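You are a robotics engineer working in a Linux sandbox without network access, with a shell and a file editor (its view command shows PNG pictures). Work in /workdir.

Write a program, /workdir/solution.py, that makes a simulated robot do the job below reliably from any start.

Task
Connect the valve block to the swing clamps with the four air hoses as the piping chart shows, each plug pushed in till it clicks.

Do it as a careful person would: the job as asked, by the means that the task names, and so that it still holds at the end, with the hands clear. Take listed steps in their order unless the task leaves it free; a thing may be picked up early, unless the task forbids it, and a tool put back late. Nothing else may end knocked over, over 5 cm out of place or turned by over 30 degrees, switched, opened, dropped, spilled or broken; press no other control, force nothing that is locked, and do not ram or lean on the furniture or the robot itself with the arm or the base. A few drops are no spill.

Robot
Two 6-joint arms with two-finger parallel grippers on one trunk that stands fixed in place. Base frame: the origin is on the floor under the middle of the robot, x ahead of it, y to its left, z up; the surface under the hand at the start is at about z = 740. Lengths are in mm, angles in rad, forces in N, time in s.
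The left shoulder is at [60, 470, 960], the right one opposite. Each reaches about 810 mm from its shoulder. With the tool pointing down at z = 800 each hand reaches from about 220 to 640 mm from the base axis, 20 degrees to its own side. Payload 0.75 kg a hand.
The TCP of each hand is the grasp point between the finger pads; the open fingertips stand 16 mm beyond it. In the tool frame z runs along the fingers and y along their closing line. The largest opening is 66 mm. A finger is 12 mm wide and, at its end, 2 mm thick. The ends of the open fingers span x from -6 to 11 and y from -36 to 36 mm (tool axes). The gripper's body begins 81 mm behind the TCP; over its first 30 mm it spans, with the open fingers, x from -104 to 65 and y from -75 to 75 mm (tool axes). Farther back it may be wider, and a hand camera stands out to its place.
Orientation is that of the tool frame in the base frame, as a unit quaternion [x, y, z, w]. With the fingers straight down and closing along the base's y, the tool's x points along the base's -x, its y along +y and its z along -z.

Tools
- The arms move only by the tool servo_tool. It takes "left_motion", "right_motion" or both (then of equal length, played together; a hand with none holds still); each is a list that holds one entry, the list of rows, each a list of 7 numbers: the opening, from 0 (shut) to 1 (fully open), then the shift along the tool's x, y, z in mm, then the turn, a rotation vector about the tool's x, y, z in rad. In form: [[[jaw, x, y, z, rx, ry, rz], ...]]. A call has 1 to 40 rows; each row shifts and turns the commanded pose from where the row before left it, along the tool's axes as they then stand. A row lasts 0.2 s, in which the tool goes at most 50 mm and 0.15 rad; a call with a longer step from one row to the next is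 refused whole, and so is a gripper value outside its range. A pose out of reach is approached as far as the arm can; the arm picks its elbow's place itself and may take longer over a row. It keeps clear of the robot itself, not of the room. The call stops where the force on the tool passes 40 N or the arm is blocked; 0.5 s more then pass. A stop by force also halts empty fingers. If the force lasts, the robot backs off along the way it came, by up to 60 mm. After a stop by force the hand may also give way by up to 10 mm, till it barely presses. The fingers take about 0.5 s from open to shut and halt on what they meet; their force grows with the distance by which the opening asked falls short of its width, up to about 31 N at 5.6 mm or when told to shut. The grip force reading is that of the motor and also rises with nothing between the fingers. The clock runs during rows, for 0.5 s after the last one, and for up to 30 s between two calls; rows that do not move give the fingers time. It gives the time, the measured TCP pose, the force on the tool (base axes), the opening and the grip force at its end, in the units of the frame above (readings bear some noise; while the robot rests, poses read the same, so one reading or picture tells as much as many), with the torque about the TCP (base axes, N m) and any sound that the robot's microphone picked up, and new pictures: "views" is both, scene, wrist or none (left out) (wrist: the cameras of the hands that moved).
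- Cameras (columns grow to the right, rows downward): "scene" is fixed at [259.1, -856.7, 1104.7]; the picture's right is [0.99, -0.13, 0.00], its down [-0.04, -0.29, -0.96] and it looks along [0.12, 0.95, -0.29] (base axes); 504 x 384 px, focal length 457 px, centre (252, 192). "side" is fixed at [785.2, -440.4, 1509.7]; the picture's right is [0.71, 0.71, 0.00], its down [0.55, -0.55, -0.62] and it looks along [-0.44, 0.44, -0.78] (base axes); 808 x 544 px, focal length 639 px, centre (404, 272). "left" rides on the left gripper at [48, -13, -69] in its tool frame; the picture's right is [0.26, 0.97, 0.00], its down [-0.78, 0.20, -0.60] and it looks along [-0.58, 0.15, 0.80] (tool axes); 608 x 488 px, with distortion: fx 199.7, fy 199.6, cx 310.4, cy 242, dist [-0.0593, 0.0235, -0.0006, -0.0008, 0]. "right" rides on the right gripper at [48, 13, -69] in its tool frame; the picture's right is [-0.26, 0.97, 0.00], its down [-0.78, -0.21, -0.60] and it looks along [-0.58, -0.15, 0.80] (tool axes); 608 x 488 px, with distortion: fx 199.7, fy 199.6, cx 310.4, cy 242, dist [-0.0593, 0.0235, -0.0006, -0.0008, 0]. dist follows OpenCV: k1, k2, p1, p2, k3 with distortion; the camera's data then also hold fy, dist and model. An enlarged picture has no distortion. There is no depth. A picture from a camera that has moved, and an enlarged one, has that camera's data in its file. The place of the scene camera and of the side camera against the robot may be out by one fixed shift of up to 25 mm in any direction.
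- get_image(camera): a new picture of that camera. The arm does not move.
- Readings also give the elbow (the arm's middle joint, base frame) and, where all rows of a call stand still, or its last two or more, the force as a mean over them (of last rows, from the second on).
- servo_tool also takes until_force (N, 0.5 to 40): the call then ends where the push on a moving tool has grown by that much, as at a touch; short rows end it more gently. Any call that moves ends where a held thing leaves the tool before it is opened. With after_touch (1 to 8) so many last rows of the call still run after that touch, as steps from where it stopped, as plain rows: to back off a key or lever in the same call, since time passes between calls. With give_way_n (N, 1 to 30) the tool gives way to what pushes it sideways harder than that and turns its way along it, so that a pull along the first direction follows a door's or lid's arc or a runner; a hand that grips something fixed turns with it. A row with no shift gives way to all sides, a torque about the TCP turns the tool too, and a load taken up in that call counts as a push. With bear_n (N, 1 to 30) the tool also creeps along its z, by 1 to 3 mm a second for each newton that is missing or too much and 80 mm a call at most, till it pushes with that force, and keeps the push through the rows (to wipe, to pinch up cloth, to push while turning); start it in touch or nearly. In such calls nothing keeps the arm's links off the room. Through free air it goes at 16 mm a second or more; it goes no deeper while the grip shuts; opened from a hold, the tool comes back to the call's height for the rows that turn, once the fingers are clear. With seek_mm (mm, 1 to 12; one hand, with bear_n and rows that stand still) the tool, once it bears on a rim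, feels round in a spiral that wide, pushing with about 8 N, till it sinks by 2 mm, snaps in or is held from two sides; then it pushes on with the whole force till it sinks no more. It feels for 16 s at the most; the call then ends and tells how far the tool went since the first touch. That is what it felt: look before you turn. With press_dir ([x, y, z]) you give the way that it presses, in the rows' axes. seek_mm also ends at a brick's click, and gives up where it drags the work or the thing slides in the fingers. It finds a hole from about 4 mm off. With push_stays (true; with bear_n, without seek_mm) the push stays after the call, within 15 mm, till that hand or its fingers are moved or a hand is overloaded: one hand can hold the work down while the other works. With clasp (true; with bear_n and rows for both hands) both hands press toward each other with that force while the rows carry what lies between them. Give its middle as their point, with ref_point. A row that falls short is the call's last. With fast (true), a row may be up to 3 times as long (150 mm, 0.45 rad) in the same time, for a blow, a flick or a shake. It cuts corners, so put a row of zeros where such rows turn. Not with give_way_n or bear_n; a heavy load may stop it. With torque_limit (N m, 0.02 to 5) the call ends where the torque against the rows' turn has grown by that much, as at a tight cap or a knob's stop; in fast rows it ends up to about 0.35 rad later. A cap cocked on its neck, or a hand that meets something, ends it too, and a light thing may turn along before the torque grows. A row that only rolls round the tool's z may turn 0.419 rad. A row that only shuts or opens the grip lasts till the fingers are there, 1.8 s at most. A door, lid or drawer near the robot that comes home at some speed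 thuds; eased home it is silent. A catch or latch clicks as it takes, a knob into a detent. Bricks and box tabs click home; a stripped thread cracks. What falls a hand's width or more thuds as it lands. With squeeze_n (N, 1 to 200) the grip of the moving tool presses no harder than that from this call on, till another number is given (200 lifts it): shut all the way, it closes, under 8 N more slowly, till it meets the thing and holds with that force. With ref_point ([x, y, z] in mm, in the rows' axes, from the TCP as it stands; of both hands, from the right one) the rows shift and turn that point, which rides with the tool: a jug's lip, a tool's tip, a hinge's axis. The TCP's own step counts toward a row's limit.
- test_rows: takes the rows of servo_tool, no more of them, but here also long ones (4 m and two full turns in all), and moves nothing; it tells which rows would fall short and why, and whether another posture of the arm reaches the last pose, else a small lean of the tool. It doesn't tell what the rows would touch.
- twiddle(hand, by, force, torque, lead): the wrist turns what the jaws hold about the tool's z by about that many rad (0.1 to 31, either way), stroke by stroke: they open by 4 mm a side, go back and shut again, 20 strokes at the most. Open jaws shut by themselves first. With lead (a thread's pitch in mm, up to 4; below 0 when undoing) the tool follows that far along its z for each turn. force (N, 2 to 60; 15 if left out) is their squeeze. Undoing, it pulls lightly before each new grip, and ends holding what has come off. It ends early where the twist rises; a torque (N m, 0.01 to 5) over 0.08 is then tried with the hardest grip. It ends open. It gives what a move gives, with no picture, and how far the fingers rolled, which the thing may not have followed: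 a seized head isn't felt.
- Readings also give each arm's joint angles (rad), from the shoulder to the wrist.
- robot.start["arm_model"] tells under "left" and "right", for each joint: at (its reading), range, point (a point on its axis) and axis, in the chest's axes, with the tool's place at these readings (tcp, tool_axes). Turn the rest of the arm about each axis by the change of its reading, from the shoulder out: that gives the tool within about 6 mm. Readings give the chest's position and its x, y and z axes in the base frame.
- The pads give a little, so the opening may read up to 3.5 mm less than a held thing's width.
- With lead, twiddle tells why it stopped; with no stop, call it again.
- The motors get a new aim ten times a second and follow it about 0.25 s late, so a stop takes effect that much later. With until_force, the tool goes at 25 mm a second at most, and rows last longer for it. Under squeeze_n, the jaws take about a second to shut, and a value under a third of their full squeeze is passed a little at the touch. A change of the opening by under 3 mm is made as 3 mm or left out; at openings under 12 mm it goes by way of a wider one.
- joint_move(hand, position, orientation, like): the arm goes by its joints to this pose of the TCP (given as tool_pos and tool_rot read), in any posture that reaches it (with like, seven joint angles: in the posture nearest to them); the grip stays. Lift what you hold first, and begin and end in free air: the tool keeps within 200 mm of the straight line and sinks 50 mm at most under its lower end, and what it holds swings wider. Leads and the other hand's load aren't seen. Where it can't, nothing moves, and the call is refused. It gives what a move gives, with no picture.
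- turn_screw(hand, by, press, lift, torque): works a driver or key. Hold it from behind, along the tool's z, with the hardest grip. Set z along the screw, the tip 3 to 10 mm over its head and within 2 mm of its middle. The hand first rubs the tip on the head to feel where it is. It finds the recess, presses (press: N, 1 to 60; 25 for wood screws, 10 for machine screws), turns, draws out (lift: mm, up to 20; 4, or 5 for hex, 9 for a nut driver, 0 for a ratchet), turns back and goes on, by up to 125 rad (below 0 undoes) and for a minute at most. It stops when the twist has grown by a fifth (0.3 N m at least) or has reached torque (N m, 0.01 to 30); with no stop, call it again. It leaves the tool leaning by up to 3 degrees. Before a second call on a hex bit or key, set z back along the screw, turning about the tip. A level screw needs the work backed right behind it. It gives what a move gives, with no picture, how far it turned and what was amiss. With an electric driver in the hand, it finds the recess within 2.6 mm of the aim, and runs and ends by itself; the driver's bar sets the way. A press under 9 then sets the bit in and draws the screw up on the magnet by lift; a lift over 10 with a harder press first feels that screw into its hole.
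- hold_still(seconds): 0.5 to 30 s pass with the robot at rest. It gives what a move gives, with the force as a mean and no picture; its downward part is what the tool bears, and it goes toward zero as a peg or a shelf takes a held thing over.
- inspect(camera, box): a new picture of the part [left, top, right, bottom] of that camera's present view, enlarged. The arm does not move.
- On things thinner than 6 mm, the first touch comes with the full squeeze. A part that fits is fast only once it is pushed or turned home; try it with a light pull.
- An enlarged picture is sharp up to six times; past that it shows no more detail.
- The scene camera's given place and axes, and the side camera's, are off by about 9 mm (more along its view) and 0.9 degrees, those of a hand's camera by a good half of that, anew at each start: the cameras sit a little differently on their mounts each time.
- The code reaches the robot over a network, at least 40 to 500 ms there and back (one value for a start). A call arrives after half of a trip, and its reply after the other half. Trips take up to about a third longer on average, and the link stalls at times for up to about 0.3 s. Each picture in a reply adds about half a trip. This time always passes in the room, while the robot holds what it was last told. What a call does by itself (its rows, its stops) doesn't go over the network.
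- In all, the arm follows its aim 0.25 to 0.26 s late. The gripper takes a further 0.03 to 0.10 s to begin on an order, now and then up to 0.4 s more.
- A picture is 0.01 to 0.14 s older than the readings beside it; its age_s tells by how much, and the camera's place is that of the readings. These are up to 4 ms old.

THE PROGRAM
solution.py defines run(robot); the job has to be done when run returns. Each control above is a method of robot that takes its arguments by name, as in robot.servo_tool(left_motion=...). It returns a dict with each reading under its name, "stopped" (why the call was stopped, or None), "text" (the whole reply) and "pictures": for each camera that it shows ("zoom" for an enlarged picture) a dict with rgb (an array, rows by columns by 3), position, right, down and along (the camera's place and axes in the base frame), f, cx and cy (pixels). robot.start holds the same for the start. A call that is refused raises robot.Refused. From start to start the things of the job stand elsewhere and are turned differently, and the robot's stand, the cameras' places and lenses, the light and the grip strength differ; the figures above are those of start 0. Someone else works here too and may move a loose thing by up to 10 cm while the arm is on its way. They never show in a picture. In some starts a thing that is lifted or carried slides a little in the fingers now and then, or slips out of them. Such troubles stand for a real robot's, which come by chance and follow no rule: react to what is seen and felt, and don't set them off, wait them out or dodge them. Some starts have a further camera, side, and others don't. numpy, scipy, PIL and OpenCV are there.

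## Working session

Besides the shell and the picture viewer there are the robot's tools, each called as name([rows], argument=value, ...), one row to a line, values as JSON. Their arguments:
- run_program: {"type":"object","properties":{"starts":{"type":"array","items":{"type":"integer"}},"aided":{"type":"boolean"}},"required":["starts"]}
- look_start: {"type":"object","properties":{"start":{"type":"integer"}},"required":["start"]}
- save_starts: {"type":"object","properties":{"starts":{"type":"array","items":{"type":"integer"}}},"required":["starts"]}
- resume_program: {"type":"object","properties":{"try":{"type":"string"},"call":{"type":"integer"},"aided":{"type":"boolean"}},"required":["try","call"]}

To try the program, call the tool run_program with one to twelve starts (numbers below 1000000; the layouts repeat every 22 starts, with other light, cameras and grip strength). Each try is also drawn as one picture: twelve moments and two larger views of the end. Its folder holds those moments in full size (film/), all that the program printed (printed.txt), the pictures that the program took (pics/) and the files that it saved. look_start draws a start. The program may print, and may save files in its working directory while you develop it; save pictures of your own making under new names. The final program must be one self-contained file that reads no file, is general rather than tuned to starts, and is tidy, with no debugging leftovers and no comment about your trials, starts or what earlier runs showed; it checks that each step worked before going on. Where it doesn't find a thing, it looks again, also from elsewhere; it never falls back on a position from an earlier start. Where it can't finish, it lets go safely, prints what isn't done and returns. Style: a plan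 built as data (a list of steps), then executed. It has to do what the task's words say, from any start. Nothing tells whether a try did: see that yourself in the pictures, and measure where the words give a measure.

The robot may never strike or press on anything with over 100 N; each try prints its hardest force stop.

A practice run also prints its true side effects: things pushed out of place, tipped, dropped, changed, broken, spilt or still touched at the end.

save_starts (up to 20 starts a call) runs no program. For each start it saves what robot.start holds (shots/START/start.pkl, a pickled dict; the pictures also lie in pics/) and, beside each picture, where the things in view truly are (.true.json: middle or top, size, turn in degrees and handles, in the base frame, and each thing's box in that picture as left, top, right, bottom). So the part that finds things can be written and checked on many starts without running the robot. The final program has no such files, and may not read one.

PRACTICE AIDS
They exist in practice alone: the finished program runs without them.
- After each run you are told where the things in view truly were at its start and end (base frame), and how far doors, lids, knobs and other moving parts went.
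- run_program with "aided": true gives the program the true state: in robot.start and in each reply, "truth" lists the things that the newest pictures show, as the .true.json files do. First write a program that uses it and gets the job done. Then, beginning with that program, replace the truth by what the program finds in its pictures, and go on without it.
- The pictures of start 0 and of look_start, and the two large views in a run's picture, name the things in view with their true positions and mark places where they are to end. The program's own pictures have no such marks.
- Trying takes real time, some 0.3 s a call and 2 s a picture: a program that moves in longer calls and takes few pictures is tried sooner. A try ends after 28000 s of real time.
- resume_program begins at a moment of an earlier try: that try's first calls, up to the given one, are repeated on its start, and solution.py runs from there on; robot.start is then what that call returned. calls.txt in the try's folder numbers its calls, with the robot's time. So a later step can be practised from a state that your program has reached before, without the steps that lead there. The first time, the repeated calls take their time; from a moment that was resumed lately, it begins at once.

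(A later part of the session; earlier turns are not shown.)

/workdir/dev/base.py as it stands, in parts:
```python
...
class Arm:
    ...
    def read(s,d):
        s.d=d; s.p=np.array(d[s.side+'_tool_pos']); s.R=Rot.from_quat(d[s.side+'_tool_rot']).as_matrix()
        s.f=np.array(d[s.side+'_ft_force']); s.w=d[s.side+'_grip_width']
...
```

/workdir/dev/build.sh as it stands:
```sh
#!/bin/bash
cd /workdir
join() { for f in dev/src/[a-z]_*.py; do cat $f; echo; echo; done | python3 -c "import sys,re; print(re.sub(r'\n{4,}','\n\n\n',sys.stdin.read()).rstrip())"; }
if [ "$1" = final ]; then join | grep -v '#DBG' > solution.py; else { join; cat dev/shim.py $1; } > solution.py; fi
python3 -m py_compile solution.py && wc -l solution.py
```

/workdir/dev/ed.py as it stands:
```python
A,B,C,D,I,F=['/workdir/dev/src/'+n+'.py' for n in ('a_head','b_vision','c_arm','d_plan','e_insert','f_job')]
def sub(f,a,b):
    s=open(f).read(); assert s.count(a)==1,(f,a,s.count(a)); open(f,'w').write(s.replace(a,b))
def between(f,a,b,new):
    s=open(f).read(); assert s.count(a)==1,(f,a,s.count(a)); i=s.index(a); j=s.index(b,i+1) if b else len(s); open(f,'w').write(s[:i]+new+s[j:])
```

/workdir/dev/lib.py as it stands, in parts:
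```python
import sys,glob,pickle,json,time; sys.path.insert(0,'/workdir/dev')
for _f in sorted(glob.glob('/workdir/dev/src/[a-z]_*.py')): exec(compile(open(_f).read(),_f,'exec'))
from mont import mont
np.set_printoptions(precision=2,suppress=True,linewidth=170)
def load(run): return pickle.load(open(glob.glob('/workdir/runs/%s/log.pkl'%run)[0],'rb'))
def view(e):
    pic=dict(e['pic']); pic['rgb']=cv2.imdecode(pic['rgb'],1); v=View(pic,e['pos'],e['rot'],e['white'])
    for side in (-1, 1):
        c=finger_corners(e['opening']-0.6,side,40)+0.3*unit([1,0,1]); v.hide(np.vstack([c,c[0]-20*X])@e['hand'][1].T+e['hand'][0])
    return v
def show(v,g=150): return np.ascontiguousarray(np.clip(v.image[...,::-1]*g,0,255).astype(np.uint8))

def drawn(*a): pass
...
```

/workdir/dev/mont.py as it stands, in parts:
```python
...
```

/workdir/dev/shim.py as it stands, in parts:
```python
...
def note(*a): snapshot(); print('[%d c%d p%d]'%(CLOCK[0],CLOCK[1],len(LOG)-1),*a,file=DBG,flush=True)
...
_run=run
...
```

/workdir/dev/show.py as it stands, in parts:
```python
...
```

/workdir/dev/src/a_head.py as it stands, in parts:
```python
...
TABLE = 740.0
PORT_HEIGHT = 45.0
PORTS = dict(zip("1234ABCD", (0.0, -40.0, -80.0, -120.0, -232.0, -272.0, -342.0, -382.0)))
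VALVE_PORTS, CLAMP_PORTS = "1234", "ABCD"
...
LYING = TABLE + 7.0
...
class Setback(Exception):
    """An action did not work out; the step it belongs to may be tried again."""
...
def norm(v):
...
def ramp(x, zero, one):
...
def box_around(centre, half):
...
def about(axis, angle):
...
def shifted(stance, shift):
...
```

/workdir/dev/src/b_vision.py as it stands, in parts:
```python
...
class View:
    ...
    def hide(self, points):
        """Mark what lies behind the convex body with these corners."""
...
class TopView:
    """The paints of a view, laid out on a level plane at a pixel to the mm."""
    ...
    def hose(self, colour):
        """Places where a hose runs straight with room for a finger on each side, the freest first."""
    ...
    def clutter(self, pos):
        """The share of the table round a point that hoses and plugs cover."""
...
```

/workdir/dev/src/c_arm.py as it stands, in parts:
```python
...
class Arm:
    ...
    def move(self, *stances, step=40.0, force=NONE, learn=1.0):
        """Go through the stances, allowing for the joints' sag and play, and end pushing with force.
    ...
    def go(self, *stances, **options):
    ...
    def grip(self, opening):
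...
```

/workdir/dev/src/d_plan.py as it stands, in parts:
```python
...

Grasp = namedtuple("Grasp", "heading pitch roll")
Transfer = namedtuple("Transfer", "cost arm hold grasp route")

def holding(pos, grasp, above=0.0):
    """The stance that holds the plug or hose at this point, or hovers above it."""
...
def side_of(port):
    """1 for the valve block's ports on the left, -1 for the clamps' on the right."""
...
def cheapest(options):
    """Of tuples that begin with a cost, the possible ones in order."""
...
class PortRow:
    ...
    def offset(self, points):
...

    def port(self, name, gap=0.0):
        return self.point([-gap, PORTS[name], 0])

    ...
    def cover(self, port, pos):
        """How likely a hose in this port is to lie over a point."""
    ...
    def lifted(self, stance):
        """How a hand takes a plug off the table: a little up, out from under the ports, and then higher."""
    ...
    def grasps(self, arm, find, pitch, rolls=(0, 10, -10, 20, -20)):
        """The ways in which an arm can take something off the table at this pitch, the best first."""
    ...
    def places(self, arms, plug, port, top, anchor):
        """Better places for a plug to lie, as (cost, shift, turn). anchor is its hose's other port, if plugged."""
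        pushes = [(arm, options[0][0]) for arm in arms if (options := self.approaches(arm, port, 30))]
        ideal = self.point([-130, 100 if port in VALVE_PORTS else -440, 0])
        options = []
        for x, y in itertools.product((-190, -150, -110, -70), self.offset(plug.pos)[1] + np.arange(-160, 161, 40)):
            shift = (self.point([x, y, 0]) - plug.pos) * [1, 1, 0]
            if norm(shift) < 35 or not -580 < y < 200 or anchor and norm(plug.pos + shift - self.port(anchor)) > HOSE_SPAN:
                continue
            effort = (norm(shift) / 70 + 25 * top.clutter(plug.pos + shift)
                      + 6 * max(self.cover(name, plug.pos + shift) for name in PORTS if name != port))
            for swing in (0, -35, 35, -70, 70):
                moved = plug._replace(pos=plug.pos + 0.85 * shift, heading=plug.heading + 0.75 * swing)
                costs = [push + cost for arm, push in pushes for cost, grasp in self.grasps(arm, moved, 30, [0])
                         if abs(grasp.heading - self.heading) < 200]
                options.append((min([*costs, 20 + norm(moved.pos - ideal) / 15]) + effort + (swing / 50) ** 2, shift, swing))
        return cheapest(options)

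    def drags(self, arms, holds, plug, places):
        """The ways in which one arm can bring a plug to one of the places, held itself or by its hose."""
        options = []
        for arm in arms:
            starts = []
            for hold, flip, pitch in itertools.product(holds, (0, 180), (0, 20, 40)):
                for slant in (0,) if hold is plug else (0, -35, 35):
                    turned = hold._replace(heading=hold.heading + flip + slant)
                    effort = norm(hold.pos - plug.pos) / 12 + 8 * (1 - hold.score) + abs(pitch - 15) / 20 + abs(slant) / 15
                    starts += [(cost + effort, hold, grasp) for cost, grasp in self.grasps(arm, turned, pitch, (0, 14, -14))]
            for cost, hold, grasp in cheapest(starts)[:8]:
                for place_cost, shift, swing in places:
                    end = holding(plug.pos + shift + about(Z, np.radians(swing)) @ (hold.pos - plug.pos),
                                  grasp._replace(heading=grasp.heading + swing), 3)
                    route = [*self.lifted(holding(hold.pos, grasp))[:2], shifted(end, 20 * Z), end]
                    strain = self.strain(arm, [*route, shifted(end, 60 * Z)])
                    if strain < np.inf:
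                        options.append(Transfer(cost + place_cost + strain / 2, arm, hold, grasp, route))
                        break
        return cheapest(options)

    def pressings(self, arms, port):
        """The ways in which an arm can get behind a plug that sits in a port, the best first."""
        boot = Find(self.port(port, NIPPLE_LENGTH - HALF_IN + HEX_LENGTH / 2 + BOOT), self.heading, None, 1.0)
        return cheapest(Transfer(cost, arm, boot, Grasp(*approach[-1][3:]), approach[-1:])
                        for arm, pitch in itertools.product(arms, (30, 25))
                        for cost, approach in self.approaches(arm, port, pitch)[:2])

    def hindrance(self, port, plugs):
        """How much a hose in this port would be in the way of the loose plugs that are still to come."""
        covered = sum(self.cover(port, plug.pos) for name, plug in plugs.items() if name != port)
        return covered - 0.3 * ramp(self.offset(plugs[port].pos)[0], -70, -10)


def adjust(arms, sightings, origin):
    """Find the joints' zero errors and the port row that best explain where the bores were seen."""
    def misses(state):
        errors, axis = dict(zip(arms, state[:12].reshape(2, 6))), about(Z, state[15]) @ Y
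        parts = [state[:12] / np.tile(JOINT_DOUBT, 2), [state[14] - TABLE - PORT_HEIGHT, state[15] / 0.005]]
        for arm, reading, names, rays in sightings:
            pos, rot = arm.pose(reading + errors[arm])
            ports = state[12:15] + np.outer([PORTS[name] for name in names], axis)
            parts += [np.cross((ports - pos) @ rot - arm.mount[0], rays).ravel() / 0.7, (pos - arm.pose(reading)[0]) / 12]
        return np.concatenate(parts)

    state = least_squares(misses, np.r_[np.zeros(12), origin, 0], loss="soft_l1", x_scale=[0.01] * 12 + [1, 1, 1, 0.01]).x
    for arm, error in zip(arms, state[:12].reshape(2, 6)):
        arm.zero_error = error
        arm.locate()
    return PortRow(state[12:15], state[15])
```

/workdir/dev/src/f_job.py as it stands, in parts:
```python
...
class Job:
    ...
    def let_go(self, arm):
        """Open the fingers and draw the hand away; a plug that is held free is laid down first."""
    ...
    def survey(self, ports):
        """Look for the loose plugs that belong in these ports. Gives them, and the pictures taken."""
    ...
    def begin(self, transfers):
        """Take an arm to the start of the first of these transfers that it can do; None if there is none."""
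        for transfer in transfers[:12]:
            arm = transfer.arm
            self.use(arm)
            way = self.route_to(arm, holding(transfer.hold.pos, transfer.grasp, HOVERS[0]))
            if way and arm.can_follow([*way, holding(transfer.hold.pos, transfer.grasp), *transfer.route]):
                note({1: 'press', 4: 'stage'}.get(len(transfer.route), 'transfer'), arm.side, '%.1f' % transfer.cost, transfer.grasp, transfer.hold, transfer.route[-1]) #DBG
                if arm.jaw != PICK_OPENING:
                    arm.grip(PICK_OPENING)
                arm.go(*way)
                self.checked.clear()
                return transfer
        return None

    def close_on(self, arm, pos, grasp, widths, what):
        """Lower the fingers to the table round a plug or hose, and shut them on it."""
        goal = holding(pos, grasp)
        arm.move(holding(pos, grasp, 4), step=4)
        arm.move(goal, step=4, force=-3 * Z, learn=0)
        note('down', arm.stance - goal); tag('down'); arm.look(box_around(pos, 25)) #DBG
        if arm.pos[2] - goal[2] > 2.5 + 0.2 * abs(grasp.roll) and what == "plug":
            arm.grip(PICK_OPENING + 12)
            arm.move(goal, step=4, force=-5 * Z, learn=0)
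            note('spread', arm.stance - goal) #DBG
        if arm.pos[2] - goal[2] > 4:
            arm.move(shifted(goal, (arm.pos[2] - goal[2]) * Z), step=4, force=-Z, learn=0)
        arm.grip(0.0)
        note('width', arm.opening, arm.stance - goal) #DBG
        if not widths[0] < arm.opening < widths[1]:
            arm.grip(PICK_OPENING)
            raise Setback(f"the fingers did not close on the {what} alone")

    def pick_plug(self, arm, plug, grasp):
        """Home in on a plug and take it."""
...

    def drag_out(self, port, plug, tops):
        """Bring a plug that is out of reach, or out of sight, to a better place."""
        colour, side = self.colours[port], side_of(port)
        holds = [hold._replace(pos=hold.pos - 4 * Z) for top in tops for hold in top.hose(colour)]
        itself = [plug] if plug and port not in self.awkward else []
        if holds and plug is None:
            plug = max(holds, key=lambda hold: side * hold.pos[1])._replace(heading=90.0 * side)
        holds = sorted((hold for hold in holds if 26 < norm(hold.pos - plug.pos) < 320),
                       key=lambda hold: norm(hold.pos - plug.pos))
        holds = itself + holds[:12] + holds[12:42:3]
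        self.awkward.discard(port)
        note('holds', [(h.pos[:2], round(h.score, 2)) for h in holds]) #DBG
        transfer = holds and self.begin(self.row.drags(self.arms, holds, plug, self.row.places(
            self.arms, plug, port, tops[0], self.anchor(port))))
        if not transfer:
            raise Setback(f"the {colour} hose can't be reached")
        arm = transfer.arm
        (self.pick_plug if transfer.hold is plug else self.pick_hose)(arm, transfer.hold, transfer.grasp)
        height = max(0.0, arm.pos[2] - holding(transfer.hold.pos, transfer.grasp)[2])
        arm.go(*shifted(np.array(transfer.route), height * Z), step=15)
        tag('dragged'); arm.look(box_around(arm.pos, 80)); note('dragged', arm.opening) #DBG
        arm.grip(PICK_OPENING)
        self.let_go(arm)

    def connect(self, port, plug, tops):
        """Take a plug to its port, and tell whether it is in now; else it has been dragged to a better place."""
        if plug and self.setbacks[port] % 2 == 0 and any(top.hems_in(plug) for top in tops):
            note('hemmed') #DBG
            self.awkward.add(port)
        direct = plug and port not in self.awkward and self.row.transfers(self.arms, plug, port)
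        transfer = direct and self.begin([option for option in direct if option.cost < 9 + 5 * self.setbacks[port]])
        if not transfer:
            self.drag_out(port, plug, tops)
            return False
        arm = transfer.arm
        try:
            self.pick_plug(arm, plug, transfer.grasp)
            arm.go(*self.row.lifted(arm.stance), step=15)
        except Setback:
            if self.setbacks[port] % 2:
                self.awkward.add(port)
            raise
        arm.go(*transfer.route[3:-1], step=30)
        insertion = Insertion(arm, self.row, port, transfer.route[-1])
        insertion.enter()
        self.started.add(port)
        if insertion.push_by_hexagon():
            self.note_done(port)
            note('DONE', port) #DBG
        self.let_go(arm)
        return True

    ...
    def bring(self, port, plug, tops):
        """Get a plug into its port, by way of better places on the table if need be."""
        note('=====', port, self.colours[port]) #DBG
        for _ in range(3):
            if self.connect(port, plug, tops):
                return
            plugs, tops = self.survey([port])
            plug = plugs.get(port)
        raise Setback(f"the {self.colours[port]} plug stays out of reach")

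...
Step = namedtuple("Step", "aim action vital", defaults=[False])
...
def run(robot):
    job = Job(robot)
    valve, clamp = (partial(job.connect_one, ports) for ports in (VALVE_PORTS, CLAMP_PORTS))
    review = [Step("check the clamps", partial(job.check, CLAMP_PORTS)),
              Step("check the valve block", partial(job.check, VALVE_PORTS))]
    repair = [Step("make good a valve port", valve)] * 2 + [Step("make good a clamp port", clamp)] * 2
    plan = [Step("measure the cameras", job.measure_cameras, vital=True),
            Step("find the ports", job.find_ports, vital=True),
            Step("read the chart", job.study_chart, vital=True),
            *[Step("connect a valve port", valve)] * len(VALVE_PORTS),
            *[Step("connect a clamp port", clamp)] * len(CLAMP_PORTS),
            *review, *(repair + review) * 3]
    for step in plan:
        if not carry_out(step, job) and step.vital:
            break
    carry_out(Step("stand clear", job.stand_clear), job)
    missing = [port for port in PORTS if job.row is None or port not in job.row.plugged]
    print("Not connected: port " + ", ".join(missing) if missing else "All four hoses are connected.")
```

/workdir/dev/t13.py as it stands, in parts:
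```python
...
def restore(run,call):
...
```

```bash
cd /workdir; cat > /tmp/e.py <<'EOF'
exec(open('/workdir/dev/ed.py').read())
between(D,'''    def hindrance''','''def adjust''','''    def hindrance(self, port, plugs):
        """How much speaks against doing this port next: its hose would cover loose plugs that are still to come.

        It speaks for it if its own plug lies close under the ports or near the table's edge.
        """
        covered = sum(self.cover(port, plug.pos) for name, plug in plugs.items() if name != port)
        depth = self.offset(plugs[port].pos)[0]
        return covered - 0.3 * ramp(depth, -70, -10) - 0.7 * ramp(depth, TABLE_EDGE + 55, TABLE_EDGE + 30)


''')
sub(A,'''PORT_HEIGHT = 45.0
''','''PORT_HEIGHT, TABLE_EDGE = 45.0, -255.0  # the table's front edge is given from the ports
''')
sub(F,'''        arm.move(holding(pos, grasp, 4), step=4)
        arm.move(goal, step=4, force=-3 * Z, learn=0)
''','''        arm.move(holding(pos, grasp, 4), step=4, learn=0)
        if arm.pos[2] - goal[2] < 7:
            arm.move(goal, step=4, force=-3 * Z, learn=0)
''')
sub(F,'''    def connect(self, port, plug, tops):
        """Take a plug to its port, and tell whether it is in now; else it has been dragged to a better place."""
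''','''    def connect(self, port, plug, tops, limit):
        """Take a plug to its port at a cost under the limit, or else to a better place. Tells whether it is in now."""
''')
sub(F,'option.cost < 9 + 5 * self.setbacks[port]]','option.cost < limit]')
sub(F,'''        for _ in range(3):
            if self.connect(port, plug, tops):
''','''        for limit in (9, 11, 14):
            if self.connect(port, plug, tops, limit + 4 * self.setbacks[port]):
''')
EOF
python3 /tmp/e.py; cat > /tmp/r.py <<'EOF'
RESUME=('046_start27',233)
def EXPERIMENT(job):
    global Job
    plugs,tops=job.survey(['A']); plug=plugs['A']; arm=job.arms[1]
    grasp=job.row.grasps(arm,plug,20)[0][1]
    job.begin([Transfer(0,arm,plug,grasp,[holding(plug.pos,grasp,20)])]); job.pick_plug(arm,plug,grasp)
    arm.go(shifted(arm.stance,15*Z)); arm.go(shifted(arm.stance,-55*X+50*Y),step=10); arm.grip(26); job.let_go(arm)
    Job=lambda robot: job
    _run(arm.robot)
EOF
dev/build.sh /tmp/r.py
```

```text
1463 solution.py
```

resume_program(try="046_start27", call=233)

```text
start 27: the program ran to its end; ended at 1862 s after 1254 calls; force stops 5, the hardest at 45 N; side effects: none; picture: runs/047_start27/film.png
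truly, at the start (base frame, mm): red air hose middle [418.0, 6.0, 745.0]; red hose plug middle [354.0, 236.0, 747.0], turned -61.0 degrees; red hose plug middle [441.0, -236.0, 747.0], turned 41.0 degrees; blue air hose middle [321.0, -63.0, 743.0]; blue hose plug middle [327.0, 182.0, 747.0], turned 23.0 degrees; blue hose plug middle [320.0, -309.0, 747.0], turned 48.0 degrees; yellow air hose middle [538.0, 12.0, 743.0]; yellow hose plug middle [576.0, 255.0, 747.0], turned 65.0 degrees; yellow hose plug middle [511.0, -232.0, 747.0], turned 96.0 degrees; green air hose middle [388.0, -6.0, 743.0]; green hose plug middle [412.0, 237.0, 747.0], turned 147.0 degrees; green hose plug middle [375.0, -251.0, 747.0], turned 169.0 degrees
truly, at the end (base frame, mm): red air hose middle [425.0, -67.0, 766.0]; red hose plug middle [535.0, 85.0, 784.0], turned -82.0 degrees; red hose plug middle [535.0, -190.0, 785.0], turned 90.0 degrees; blue air hose middle [341.0, -37.0, 729.0]; blue hose plug middle [535.0, 45.0, 785.0], turned -88.0 degrees; blue hose plug middle [250.0, -72.0, 552.0], turned 172.0 degrees; yellow air hose middle [432.0, -146.0, 761.0]; yellow hose plug middle [535.0, 5.0, 785.0], turned 87.0 degrees; yellow hose plug middle [535.0, -300.0, 785.0], turned 88.0 degrees; green air hose middle [417.0, -137.0, 765.0]; green hose plug middle [535.0, -35.0, 785.0], turned -88.0 degrees; green hose plug middle [535.0, -260.0, 785.0], turned -90.0 degrees
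connect a clamp port: the right arm was stopped on its way
connect a clamp port: the fingers did not close on the hose alone
connect a clamp port: the fingers did not close on the hose alone
connect a clamp port: the blue hose is no longer where it was
make good a clamp port: the fingers did not close on the hose alone
make good a clamp port: the blue hose is no longer where it was
make good a clamp port: the blue hose is no longer where it was
make good a clamp port: the fingers did not close on the hose alone
make good a clamp port: the fingers did not close on the hose alone
make good a clamp port: the blue hose is no longer where it was
make good a clamp port: the blue hose is no longer where it was
make good a clamp port: the right arm was stopped on its way
make good a clamp port: the fingers did not close on the hose alone
make good a clamp port: the fingers did not close on the hose alone
make good a clamp port: the fingers did not close on the hose alone
make good a clamp port: the right arm was stopped on its way
make good a clamp port: the blue hose is no longer where it was
make good a clamp port: the blue hose is no longer where it was
make good a clamp port: the fingers did not close on the hose alone
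make good a clamp port: the fingers did not close on the hose alone
make good a clamp port: the blue hose is no longer where it was
make good a clamp port: the blue hose is no longer where it was
Not connected: port A
```

```bash
cd /workdir; python3 dev/sum.py 047 | cut -c1-260 | head -14; python3 - <<'EOF'
exec(open('/workdir/dev/lib.py').read())
L=load('047_start27'); print([(i,e['tag']+e['side'][0]) for i,e in enumerate(L)][:75])
EOF
```

```text
## 047_start27
   B red c268 p8 r 0.0 h-52 p30 r0 w14.4/2. in5. F20,0,-1,0,0 pull0.3 ok
   D yellow c319 p21 r 0.2 h-16 p30 r0 w14.4/1.4 !stopped in row 8 (right hand): the held thing left the to -> c334 p25 port the right arm was stopped on its way
   D yellow c350 p29 r 0.2 h-48 p30 r0 w14.4/1.5 in7. F20,0,-1,0,0 pull0.2 ok
   C green c401 p42 r 0.2 h-72 p30 r0 !stopped in row 1 (right hand): the force on the tool pass w14.4/2.5 in6.4 F20,0,-1,0,0 pull0.1 ok
   A blue c469 p59 *l 54.7 h6 p20 r0 w0.0/3.5 -> c482 p62 port the fingers did not close on the hose alone
   A blue c513 p70 *l 55.0 h6 p20 r0 !stopped in row 1 (left hand): the force on the tool passe w7.8/3.7 -> c526 p73 port the fingers did not close on the hose alone
   A blue c557 p81 *r 40.0 h6 p20 r14 -> c565 p82 port the blue hose is no longer where it was
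   plugged {'A': [inf], 'B': [0.25], 'C': [0.5], 'D': [-0.25]}
   plugged {'A': [inf, inf], 'B': [0.25, 1.0], 'C': [0.5, 0.75], 'D': [-0.25, 0.5]}
   plugged {'A': [inf, inf, inf], 'B': [0.25, 1.0, 0.25], 'C': [0.5, 0.75, 0.25], 'D': [-0.25, 0.5, -0.5]}
    -> c577 p85 A
   plugged {'1': [0.0], '2': [-0.5], '3': [-0.5], '4': [0.0]}
   A blue c610 p94 *l 24.7 h6 p40 r0 w0.0/5.4 -> c624 p97 clamp port the fingers did not close on the hose alone
[(0, 'overr'), (1, 'pick70r'), (2, 'pick28r'), (3, 'pick10r'), (4, 'downr'), (5, 'overr'), (6, 'overr'), (7, 'overr'), (8, 'overr'), (9, 'pick70r'), (10, 'pick28r'), (11, 'pick10r'), (12, 'downr'), (13, 'insertr'), (14, 'insertr'), (15, 'insertr'), (16, 'insertr'), (17, 'seatedr'), (18, 'overr'), (19, 'overr'), (20, 'overr'), (21, 'overr'), (22, 'pick70r'), (23, 'pick28r'), (24, 'pick10r'), (25, 'downr'), (26, 'overr'), (27, 'overr'), (28, 'overr'), (29, 'overr'), (30, 'pick70r'), (31, 'pick28r'), (32, 'pick10r'), (33, 'downr'), (34, 'insertr'), (35, 'insertr'), (36, 'insertr'), (37, 'insertr'), (38, 'seatedr'), (39, 'overr'), (40, 'overr'), (41, 'overr'), (42, 'overr'), (43, 'pick70r'), (44, 'pick28r'), (45, 'pick10r'), (46, 'downr'), (47, 'insertr'), (48, 'insertr'), (49, 'insertr'), (50, 'insertr'), (51, 'seatedr'), (52, 'overr'), (53, 'overr'), (54, 'overr'), (55, 'overr'), (56, 'overl'), (57, 'overl'), (58, 'overl'), (59, 'overl'), (60, 'hose70l'), (61, 'hose28l'), (62, 'downl'), (63, 'overr'), (64, 'overr'), (65, 'overr'), (66, 'overr'), (67, 'overl'), (68, 'overl'), (69, 'overl'), (70, 'overl'), (71, 'hose70l'), (72, 'hose28l'), (73, 'downl'), (74, 'overr')]
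```

```bash
cd /workdir; python3 dev/show.py -c4 -n 047_start27 5 6 7 8 52-62 71-73 82 95
```

```text
(no output)
```

View /workdir/v/a.png

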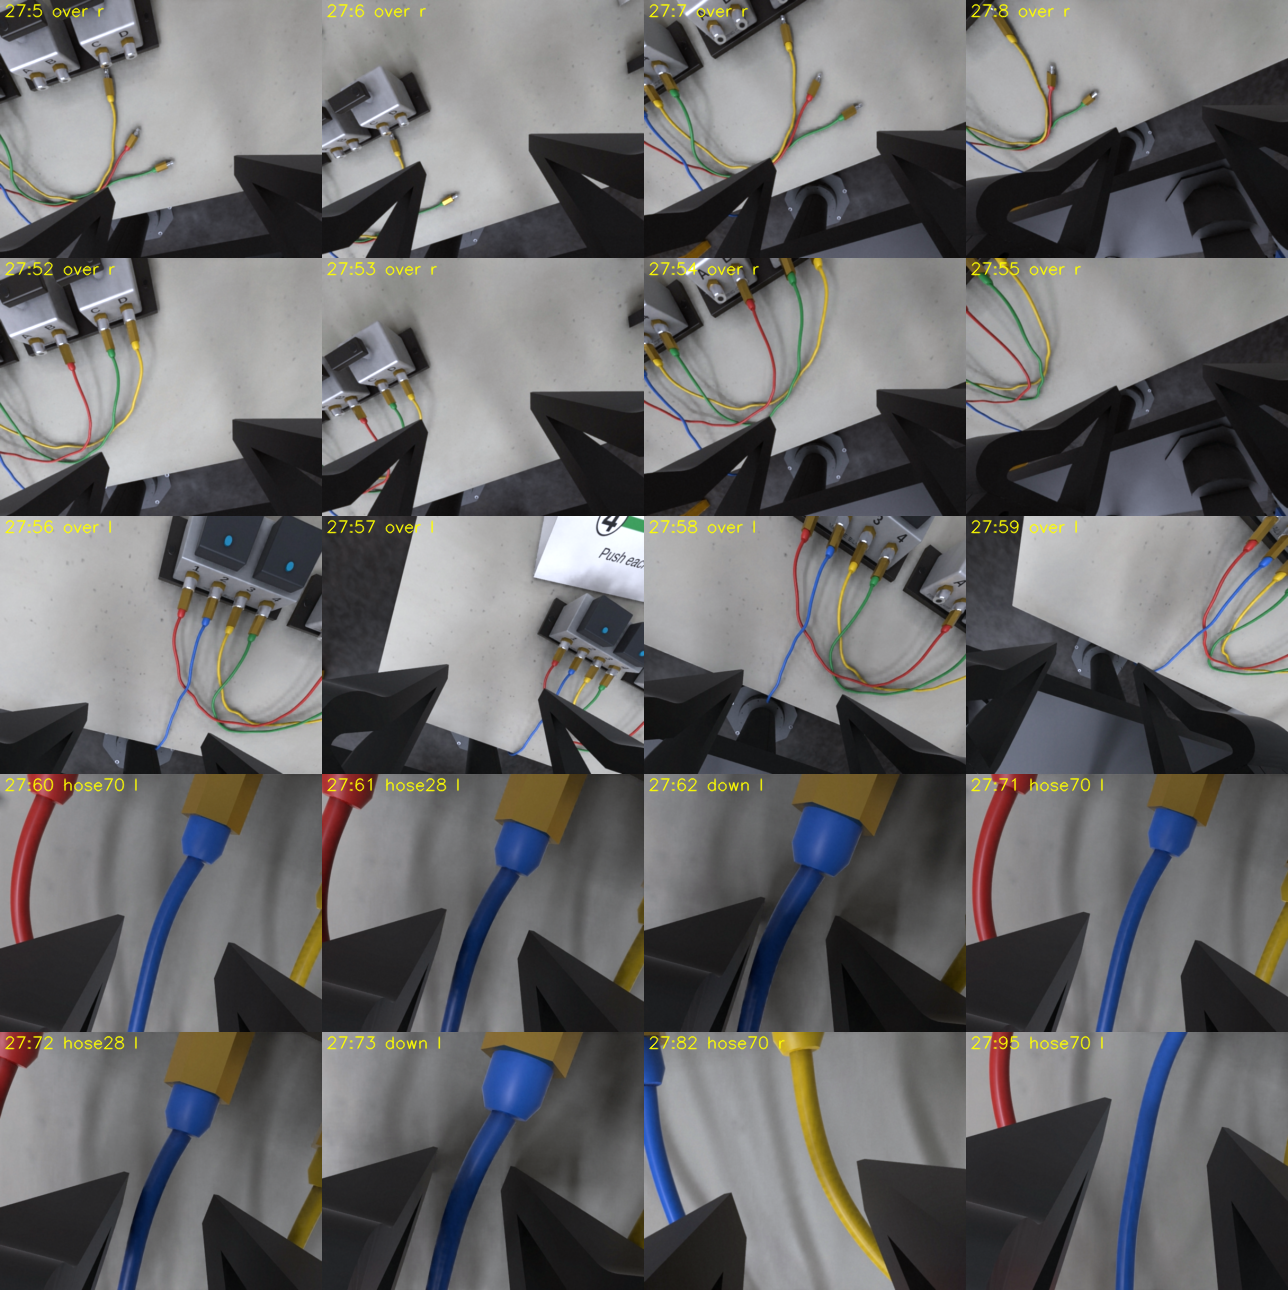

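```bash
cd /workdir; cat > /tmp/t.py <<'EOF'
import glob,re,json
import numpy as np
runs={}
for d in sorted(glob.glob('runs/03[289]*')+glob.glob('runs/046*')+glob.glob('runs/026*')+glob.glob('runs/025_start0')):
    runs.setdefault(int(d.split('start')[-1])%22,[]).append(d)
print(json.load(open(glob.glob('shots/16/pics/*side.true.json')[0] if glob.glob('shots/16/pics/*side.true.json') else glob.glob('shots/16/pics/*.true.json')[0])).__repr__()[:600])
for s in range(22):
    P={}
    for f in glob.glob('shots/%d/pics/*.true.json'%s)+glob.glob('shots/%d/pics/*.true.json'%(s+22)):
        T=json.load(open(f)); T=T if isinstance(T,list) else T.get('things',T)
        for o in T:
            if 'plug' in o['name']: P[(o['name'].split()[0],round(o['middle'][0]),round(o['middle'][1]))]=1
    for d in runs.get(s,[]):
        t=open(d+'/dbg.txt').read(); face,y1=map(float,re.search(r'row \[ *([\d.]+) +(-?[\d.]+)',t).groups()); seq={}
        face=round((face-443)/50)*50+443
        for l in t.splitlines():
            if '] over' in l:
                for m in re.finditer(r"\('(\w)', array\(\[ *(-?[\d.]+), *(-?[\d.]+)\]\), (-?\d+), (?:np.float32\()?([\d.]+)",l):
                    if float(m[5])>0.5: seq.setdefault(m[1],(round(float(m[2])-face),round(float(m[3])-y1)))
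        print(s,d[5:],face,[(c[0],x-face,round(y-y1)) for c,x,y in sorted(P) if x-face<-180],'->',{k:v for k,v in seq.items() if v[0]<-190 and k in 'ABCD'},''.join(re.findall(r'DONE (\d)',t)))
EOF
python3 /tmp/t.py
```

```text
{'time_s': 0.0, 'things': [{'name': 'red air hose', 'centre': [431.0, -127.0, 745.0], 'corners': [[386.0, 90.0, 747.0], [386.0, 90.0, 747.0], [468.0, -346.0, 747.0], [468.0, -346.0, 747.0]], 'top_z': 747.0, 'box': [338, 317, 573, 412]}, {'name': 'red hose plug', 'centre': [382.0, 113.0, 747.0], 'size': [14.0, 16.0, 47.0], 'yaw': 143.0, 'tilt': 90, 'foot_top_z': [740.0, 754.0], 'box': [321, 309, 341, 322]}, {'name': 'red hose plug', 'centre': [470.0, -370.0, 747.0], 'size': [14.0, 16.0, 47.0], 'yaw': 72.0, 'tilt': 90, 'foot_top_z': [740.0, 754.0], 'box': [571, 408, 609, 431]}, {'name': 'blue aiTraceback (most recent call last):
  File "/tmp/t.py", line 12, in <module>
    if 'plug' in o['name']: P[(o['name'].split()[0],round(o['middle'][0]),round(o['middle'][1]))]=1
                                                          ~^^^^^^^^^^
KeyError: 'middle'
```

```bash
cd /workdir; sed -i "s/'middle'/'centre'/g; /^print(json/d" /tmp/t.py; python3 /tmp/t.py
```

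```text
0 025_start0 493 [('b', -212, -324), ('g', -187, 36)] -> {} 4321
0 039_start22 493 [('b', -212, -326), ('g', -187, 34)] -> {'A': (-218, -370)} 4312
1 026_start1 443 [] -> {} 2431
1 046_start23 443 [] -> {} 2431
2 026_start2 493 [('b', -227, -32)] -> {} 3421
2 046_start24 493 [('b', -227, -32)] -> {} 3421
3 026_start3 493 [('b', -207, 29), ('r', -191, -339)] -> {'B': (-196, -368)} 4321
3 046_start25 493 [('b', -207, 29), ('r', -191, -339)] -> {'B': (-198, -374)} 4321
4 026_start4 493 [('b', -218, 104), ('b', -202, -387), ('g', -184, -61)] -> {'A': (-205, -398)} 3421
4 032_start4 493 [('b', -218, 104), ('b', -202, -387), ('g', -184, -61)] -> {} 3421
4 046_start26 493 [('b', -218, 103), ('b', -202, -388), ('g', -184, -62)] -> {'A': (-202, -396)} 3421
5 026_start5 543 [('b', -223, -391), ('b', -216, 100), ('r', -189, 154)] -> {'A': (-224, -398)} 3421
5 046_start27 543 [('b', -223, -392), ('b', -216, 99), ('r', -189, 153)] -> {'A': (-226, -396)} 3421
6 026_start6 493 [('b', -213, -421), ('b', -197, 69)] -> {'A': (-217, -417)} 4132
6 032_start6 493 [('b', -213, -421), ('b', -197, 69)] -> {'A': (-211, -419)} 4132
7 032_start7 493 [('b', -185, -503)] -> {'A': (-192, -440)} 4312
8 032_start8 443 [('b', -184, -525)] -> {} 4123
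9 032_start9 443 [('b', -188, -300)] -> {'A': (-200, -367)} 4132
10 032_start10 443 [('g', -199, 160), ('g', -192, -331)] -> {} 3421
11 038_start11 443 [('b', -186, -544)] -> {'A': (-192, -426)} 4321
12 038_start12 493 [('b', -200, -350)] -> {'A': (-195, -371)} 4132
13 038_start13 443 [('b', -184, -495)] -> {} 4312
14 038_start14 543 [('b', -229, 57), ('b', -201, -433)] -> {'A': (-222, -354)} 4321
15 038_start15 443 [('b', -224, -16), ('b', -193, -506)] -> {'A': (-211, -429)} 4321
16 038_start16 493 [('b', -230, -428), ('b', -196, 62)] -> {'A': (-235, -417)} 4321
17 039_start17 493 [('b', -229, 44), ('b', -209, -446)] -> {'A': (-213, -414)} 3142
18 039_start18 493 [('b', -230, -338)] -> {'A': (-245, -347)} 4132
19 039_start19 493 [('g', -206, 180)] -> {} 4321
20 039_start20 443 [('b', -231, 124), ('b', -205, -367)] -> {} 4321
20 046_start42 443 [('b', -231, 125), ('b', -205, -366)] -> {'A': (-236, -420)} 4321
21 039_start21 493 [('b', -185, -343), ('g', -192, 40)] -> {} 4312
```

```bash
cd /workdir; cat > /tmp/e.py <<'EOF'
exec(open('/workdir/dev/ed.py').read())
between(D,'''    def drags''','''    def pressings''','''    def takings(self, arm, holds, plug):
        """The best ways for an arm to take hold of a plug or its hose, as (cost, hold, grasp)."""
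        options = []
        for hold, flip, pitch in itertools.product(holds, (0, 180), (0, 20, 40)):
            for slant in (0,) if hold is plug else (0, -35, 35):
                turned = hold._replace(heading=hold.heading + flip + slant)
                effort = norm(hold.pos - plug.pos) / 12 + 8 * (1 - hold.score) + abs(pitch - 15) / 20 + abs(slant) / 15
                options += [(cost + effort, hold, grasp) for cost, grasp in self.grasps(arm, turned, pitch, (0, 14, -14))]
        return cheapest(options)[:8]

    def drags(self, arms, holds, plug, places):
        """The ways in which one arm can bring a plug to one of the places, held itself or by its hose."""
        options = []
        for arm in arms:
            for cost, hold, grasp in self.takings(arm, holds, plug):
                for place_cost, shift, swing in places:
                    end = holding(plug.pos + shift + about(Z, np.radians(swing)) @ (hold.pos - plug.pos),
                                  grasp._replace(heading=grasp.heading + swing), 3)
                    route = [*self.lifted(holding(hold.pos, grasp))[:2], shifted(end, 20 * Z), end]
                    strain = self.strain(arm, [*route, shifted(end, 60 * Z)])
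                    if strain < np.inf:
                        options.append(Transfer(cost + place_cost + strain / 2, arm, hold, grasp, route))
                        break
        return cheapest(options)

    def hauls(self, arms, holds, end, anchor):
        """The ways in which one arm can pull up a hose that hangs from a port over the table's edge."""
        options = []
        for arm, swing in itertools.product(arms, (0, -30, 30)):
            for cost, hold, grasp in self.takings(arm, holds, end):
                turned = grasp._replace(heading=grasp.heading + swing)
                route = [holding(hold.pos, grasp, 40), *(holding(self.port(anchor) + shift * [1, side_of(anchor), 1], turned)
                                                         for shift in HAUL)]
                options.append(Transfer(cost + self.strain(arm, route) + abs(swing) / 30, arm, hold, grasp, route))
        return cheapest(options)

''')
sub(D,'''
Grasp = namedtuple''','''HAUL = np.array([(-130, 20, 100), (-30, 55, 150), (-55, 150, 30), (-70, 150, -38)])  # from a port, y outward

Grasp = namedtuple''')
sub(D,'''            effort = (norm(shift) / 70 + 25 * top.clutter(plug.pos + shift)
''','''            backward = max(0.0, -shift @ about(Z, np.radians(plug.heading))[:, 0])
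            effort = (norm(shift) / 70 + backward / 50 + 25 * top.clutter(plug.pos + shift)
''')
sub(D,'''    def port(self, name, gap=0.0):''','''    def from_edge(self, find):
        """How far from the table's front edge something lies."""
        return self.offset(find.pos)[0] - TABLE_EDGE

    def port(self, name, gap=0.0):''')
sub(D,'''        depth = self.offset(plugs[port].pos)[0]
        return covered - 0.3 * ramp(depth, -70, -10) - 0.7 * ramp(depth, TABLE_EDGE + 55, TABLE_EDGE + 30)
''','''        return covered - 0.3 * ramp(self.offset(plugs[port].pos)[0], -70, -10) - 0.7 * ramp(self.from_edge(plugs[port]), 55, 30)
''')
between(F,'''    def drag_out''','''        if not transfer:
            raise Setback(f"the {colour} hose''','''    def plan_drags(self, port, plug, tops):
        """The ways to move a plug. If it is out of sight, the last that is seen of its hose stands for it."""
        side, anchor = side_of(port), self.anchor(port)
        holds = [hold._replace(pos=hold.pos - 4 * Z) for top in tops for hold in top.hose(self.colours[port])
                 if self.row.from_edge(hold) > 0 and not (anchor and norm(hold.pos - self.row.port(anchor)) < 150)]
        if not (plug or holds):
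            return []
        end = plug or max(holds, key=lambda hold: norm(hold.pos - self.row.port(anchor)) if anchor else side * hold.pos[1])
        end = plug or end._replace(heading=90.0 * side)
        holds.sort(key=lambda hold: norm(hold.pos - end.pos))
        if not plug and anchor and self.row.from_edge(end) < 20:
            return self.row.hauls(self.arms, [hold for hold in holds if 14 < self.row.from_edge(hold) < 40], end, anchor)
        holds = [hold for hold in holds if norm(hold.pos - end.pos) > 26]
        holds = [plug] * bool(plug and port not in self.awkward) + holds[:12] + holds[12:42:3]
        note('holds', [(h.pos[:2], round(h.score, 2)) for h in holds]) #DBG
        return self.row.drags(self.arms, holds, end, self.row.places(self.arms, end, port, tops[0], anchor))

    def drag_out(self, port, plug, tops):
        """Bring a plug that is out of reach, or out of sight, to a better place."""
        transfer = self.begin(self.plan_drags(port, plug, tops))
        self.awkward.discard(port)
''')
sub(F,'''raise Setback(f"the {colour} hose can't be reached")''','''raise Setback(f"the {self.colours[port]} hose can't be reached")''')
sub(F,'''    def connect(self, port''','''    def secure(self, ports):
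        """Bring plugs in from the table's edge, before the hoses that are moved push them over it."""
        plugs, tops = self.survey(ports)
        for port, plug in plugs.items():
            if plug.score > 0.6 and self.row.from_edge(plug) < 40:
                note('===== secure', port) #DBG
                self.drag_out(port, plug, tops)

    def connect(self, port''')
sub(F,'''            *[Step("connect a valve port", valve)]''','''            Step("secure the hoses' far ends", partial(job.secure, CLAMP_PORTS)),
            *[Step("connect a valve port", valve)]''')
sub(F,"{1: 'press', 4: 'stage'}","{1: 'press', 4: 'stage', 5: 'stage'}")
EOF
python3 /tmp/e.py; cat > /tmp/t.py <<'EOF'
exec(open('/workdir/dev/t13.py').read().split("if __name__")[0])
L=load('047_start27'); j=restore('047_start27',L[59]['call']); tops=[]
for e in L[52:60]:
    v=view(e)
    for name in j.row.plugged: v.hide(box_around(j.row.port(name,14),[22,11,11]))
    tops.append(TopView(v,np.array([j.row.origin[0]-110,e['hand'][0][1],LYING]),(190,230)))
for k,top in enumerate(tops): print(k,[(j.row.offset(h.pos)[:2].round().tolist(),h.heading,round(float(h.score),2)) for h in top.hose('blue')])
t=time.time(); T=j.plan_drags('A',None,tops); print(time.time()-t)
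for t in T[:5]: print(round(t.cost,1),t.arm.side,j.row.offset(t.hold.pos),t.grasp,t.route[-1])
EOF
python3 /tmp/t.py | sed 's/np\.[a-z0-9]*//g'
```

```text
0 []
1 []
2 []
3 []
4 [([-203.0, -47.0], (0), 1.0), ([-164.0, -49.0], (0), 1.0), ([-212.0, -47.0], (0), 1.0), ([-51.0, -44.0], (0), 1.0), ([-232.0, -48.0], (0), 1.0), ([-63.0, -45.0], (6), 1.0), ([-254.0, -44.0], (162), 1.0), ([-173.0, -49.0], (0), 1.0), ([-92.0, -50.0], (12), 0.99), ([-72.0, -46.0], (6), 0.99), ([-101.0, -52.0], (12), 0.99), ([-80.0, -48.0], (6), 0.99), ([-109.0, -54.0], (12), 0.99), ([-188.0, -48.0], (174), 0.99), ([-40.0, -45.0], (174), 0.99), ([-151.0, -50.0], (168), 0.99), ([-221.0, -47.0], (0), 0.99), ([-244.0, -47.0], (168), 0.97), ([-266.0, -40.0], (150), 0.89), ([-32.0, -46.0], (174), 0.85), ([-143.0, -52.0], (162), 0.59), ([-117.0, -56.0], (6), 0.58), ([-273.0, -36.0], (150), 0.54), ([77.0, -34.0], (78), 0.4)]
5 [([-169.0, -59.0], (0), 1.0), ([-204.0, -55.0], (0), 1.0), ([-219.0, -54.0], (0), 1.0), ([-50.0, -58.0], (0), 1.0), ([-230.0, -53.0], (0), 1.0), ([-62.0, -59.0], (0), 1.0), ([-71.0, -59.0], (6), 1.0), ([-179.0, -58.0], (174), 1.0), ([-194.0, -56.0], (174), 1.0), ([-242.0, -52.0], (162), 1.0), ([-250.0, -49.0], (156), 1.0), ([-39.0, -59.0], (168), 0.99), ([-161.0, -60.0], (174), 0.98), ([-259.0, -45.0], (150), 0.93), ([-267.0, -33.0], (96), 0.76), ([-79.0, -60.0], (6), 0.66), ([-153.0, -61.0], (168), 0.62), ([-266.0, -41.0], (126), 0.61), ([-266.0, -25.0], (72), 0.59), ([76.0, -85.0], (96), 0.41)]
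6 [([-29.0, -38.0], (0), 1.0), ([-210.0, -44.0], (0), 1.0), ([-158.0, -45.0], (0), 1.0), ([-40.0, -39.0], (0), 1.0), ([-80.0, -44.0], (12), 1.0), ([-201.0, -44.0], (0), 0.99), ([-167.0, -45.0], (0), 0.99), ([-234.0, -47.0], (0), 0.99), ([-259.0, -43.0], (168), 0.99), ([-250.0, -45.0], (168), 0.99), ([-53.0, -40.0], (6), 0.99), ([-100.0, -49.0], (12), 0.99), ([-89.0, -46.0], (12), 0.99), ([-61.0, -41.0], (6), 0.99), ([-69.0, -42.0], (6), 0.99), ([-191.0, -43.0], (0), 0.99), ([-179.0, -44.0], (174), 0.99), ([-223.0, -46.0], (6), 0.99), ([-270.0, -42.0], (0), 0.98), ([-144.0, -46.0], (168), 0.97), ([-242.0, -46.0], (174), 0.96), ([-21.0, -39.0], (174), 0.96), ([-108.0, -51.0], (6), 0.63), ([-278.0, -43.0], (12), 0.63), ([-136.0, -47.0], (156), 0.49)]
7 [([-43.0, -67.0], (0), 1.0), ([-64.0, -68.0], (0), 1.0), ([-165.0, -65.0], (174), 1.0), ([-55.0, -68.0], (0), 1.0), ([-180.0, -63.0], (168), 1.0), ([-156.0, -66.0], (174), 1.0), ([-193.0, -61.0], (174), 1.0), ([-217.0, -58.0], (174), 1.0), ([-209.0, -59.0], (174), 1.0), ([-201.0, -60.0], (174), 1.0), ([-148.0, -67.0], (168), 1.0), ([-225.0, -57.0], (174), 1.0), ([-34.0, -67.0], (0), 1.0), ([-237.0, -54.0], (162), 1.0), ([-253.0, -48.0], (150), 1.0), ([-245.0, -52.0], (150), 0.99), ([-73.0, -68.0], (0), 0.98), ([-140.0, -67.0], (174), 0.87), ([-25.0, -67.0], (0), 0.86), ([-82.0, -68.0], (0), 0.83), ([-260.0, -44.0], (150), 0.71), ([-90.0, -69.0], (12), 0.49), ([-267.0, 18.0], (72), 0.4), ([-173.0, -67.0], (0), 0.4)]
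3.5404043197631836
```

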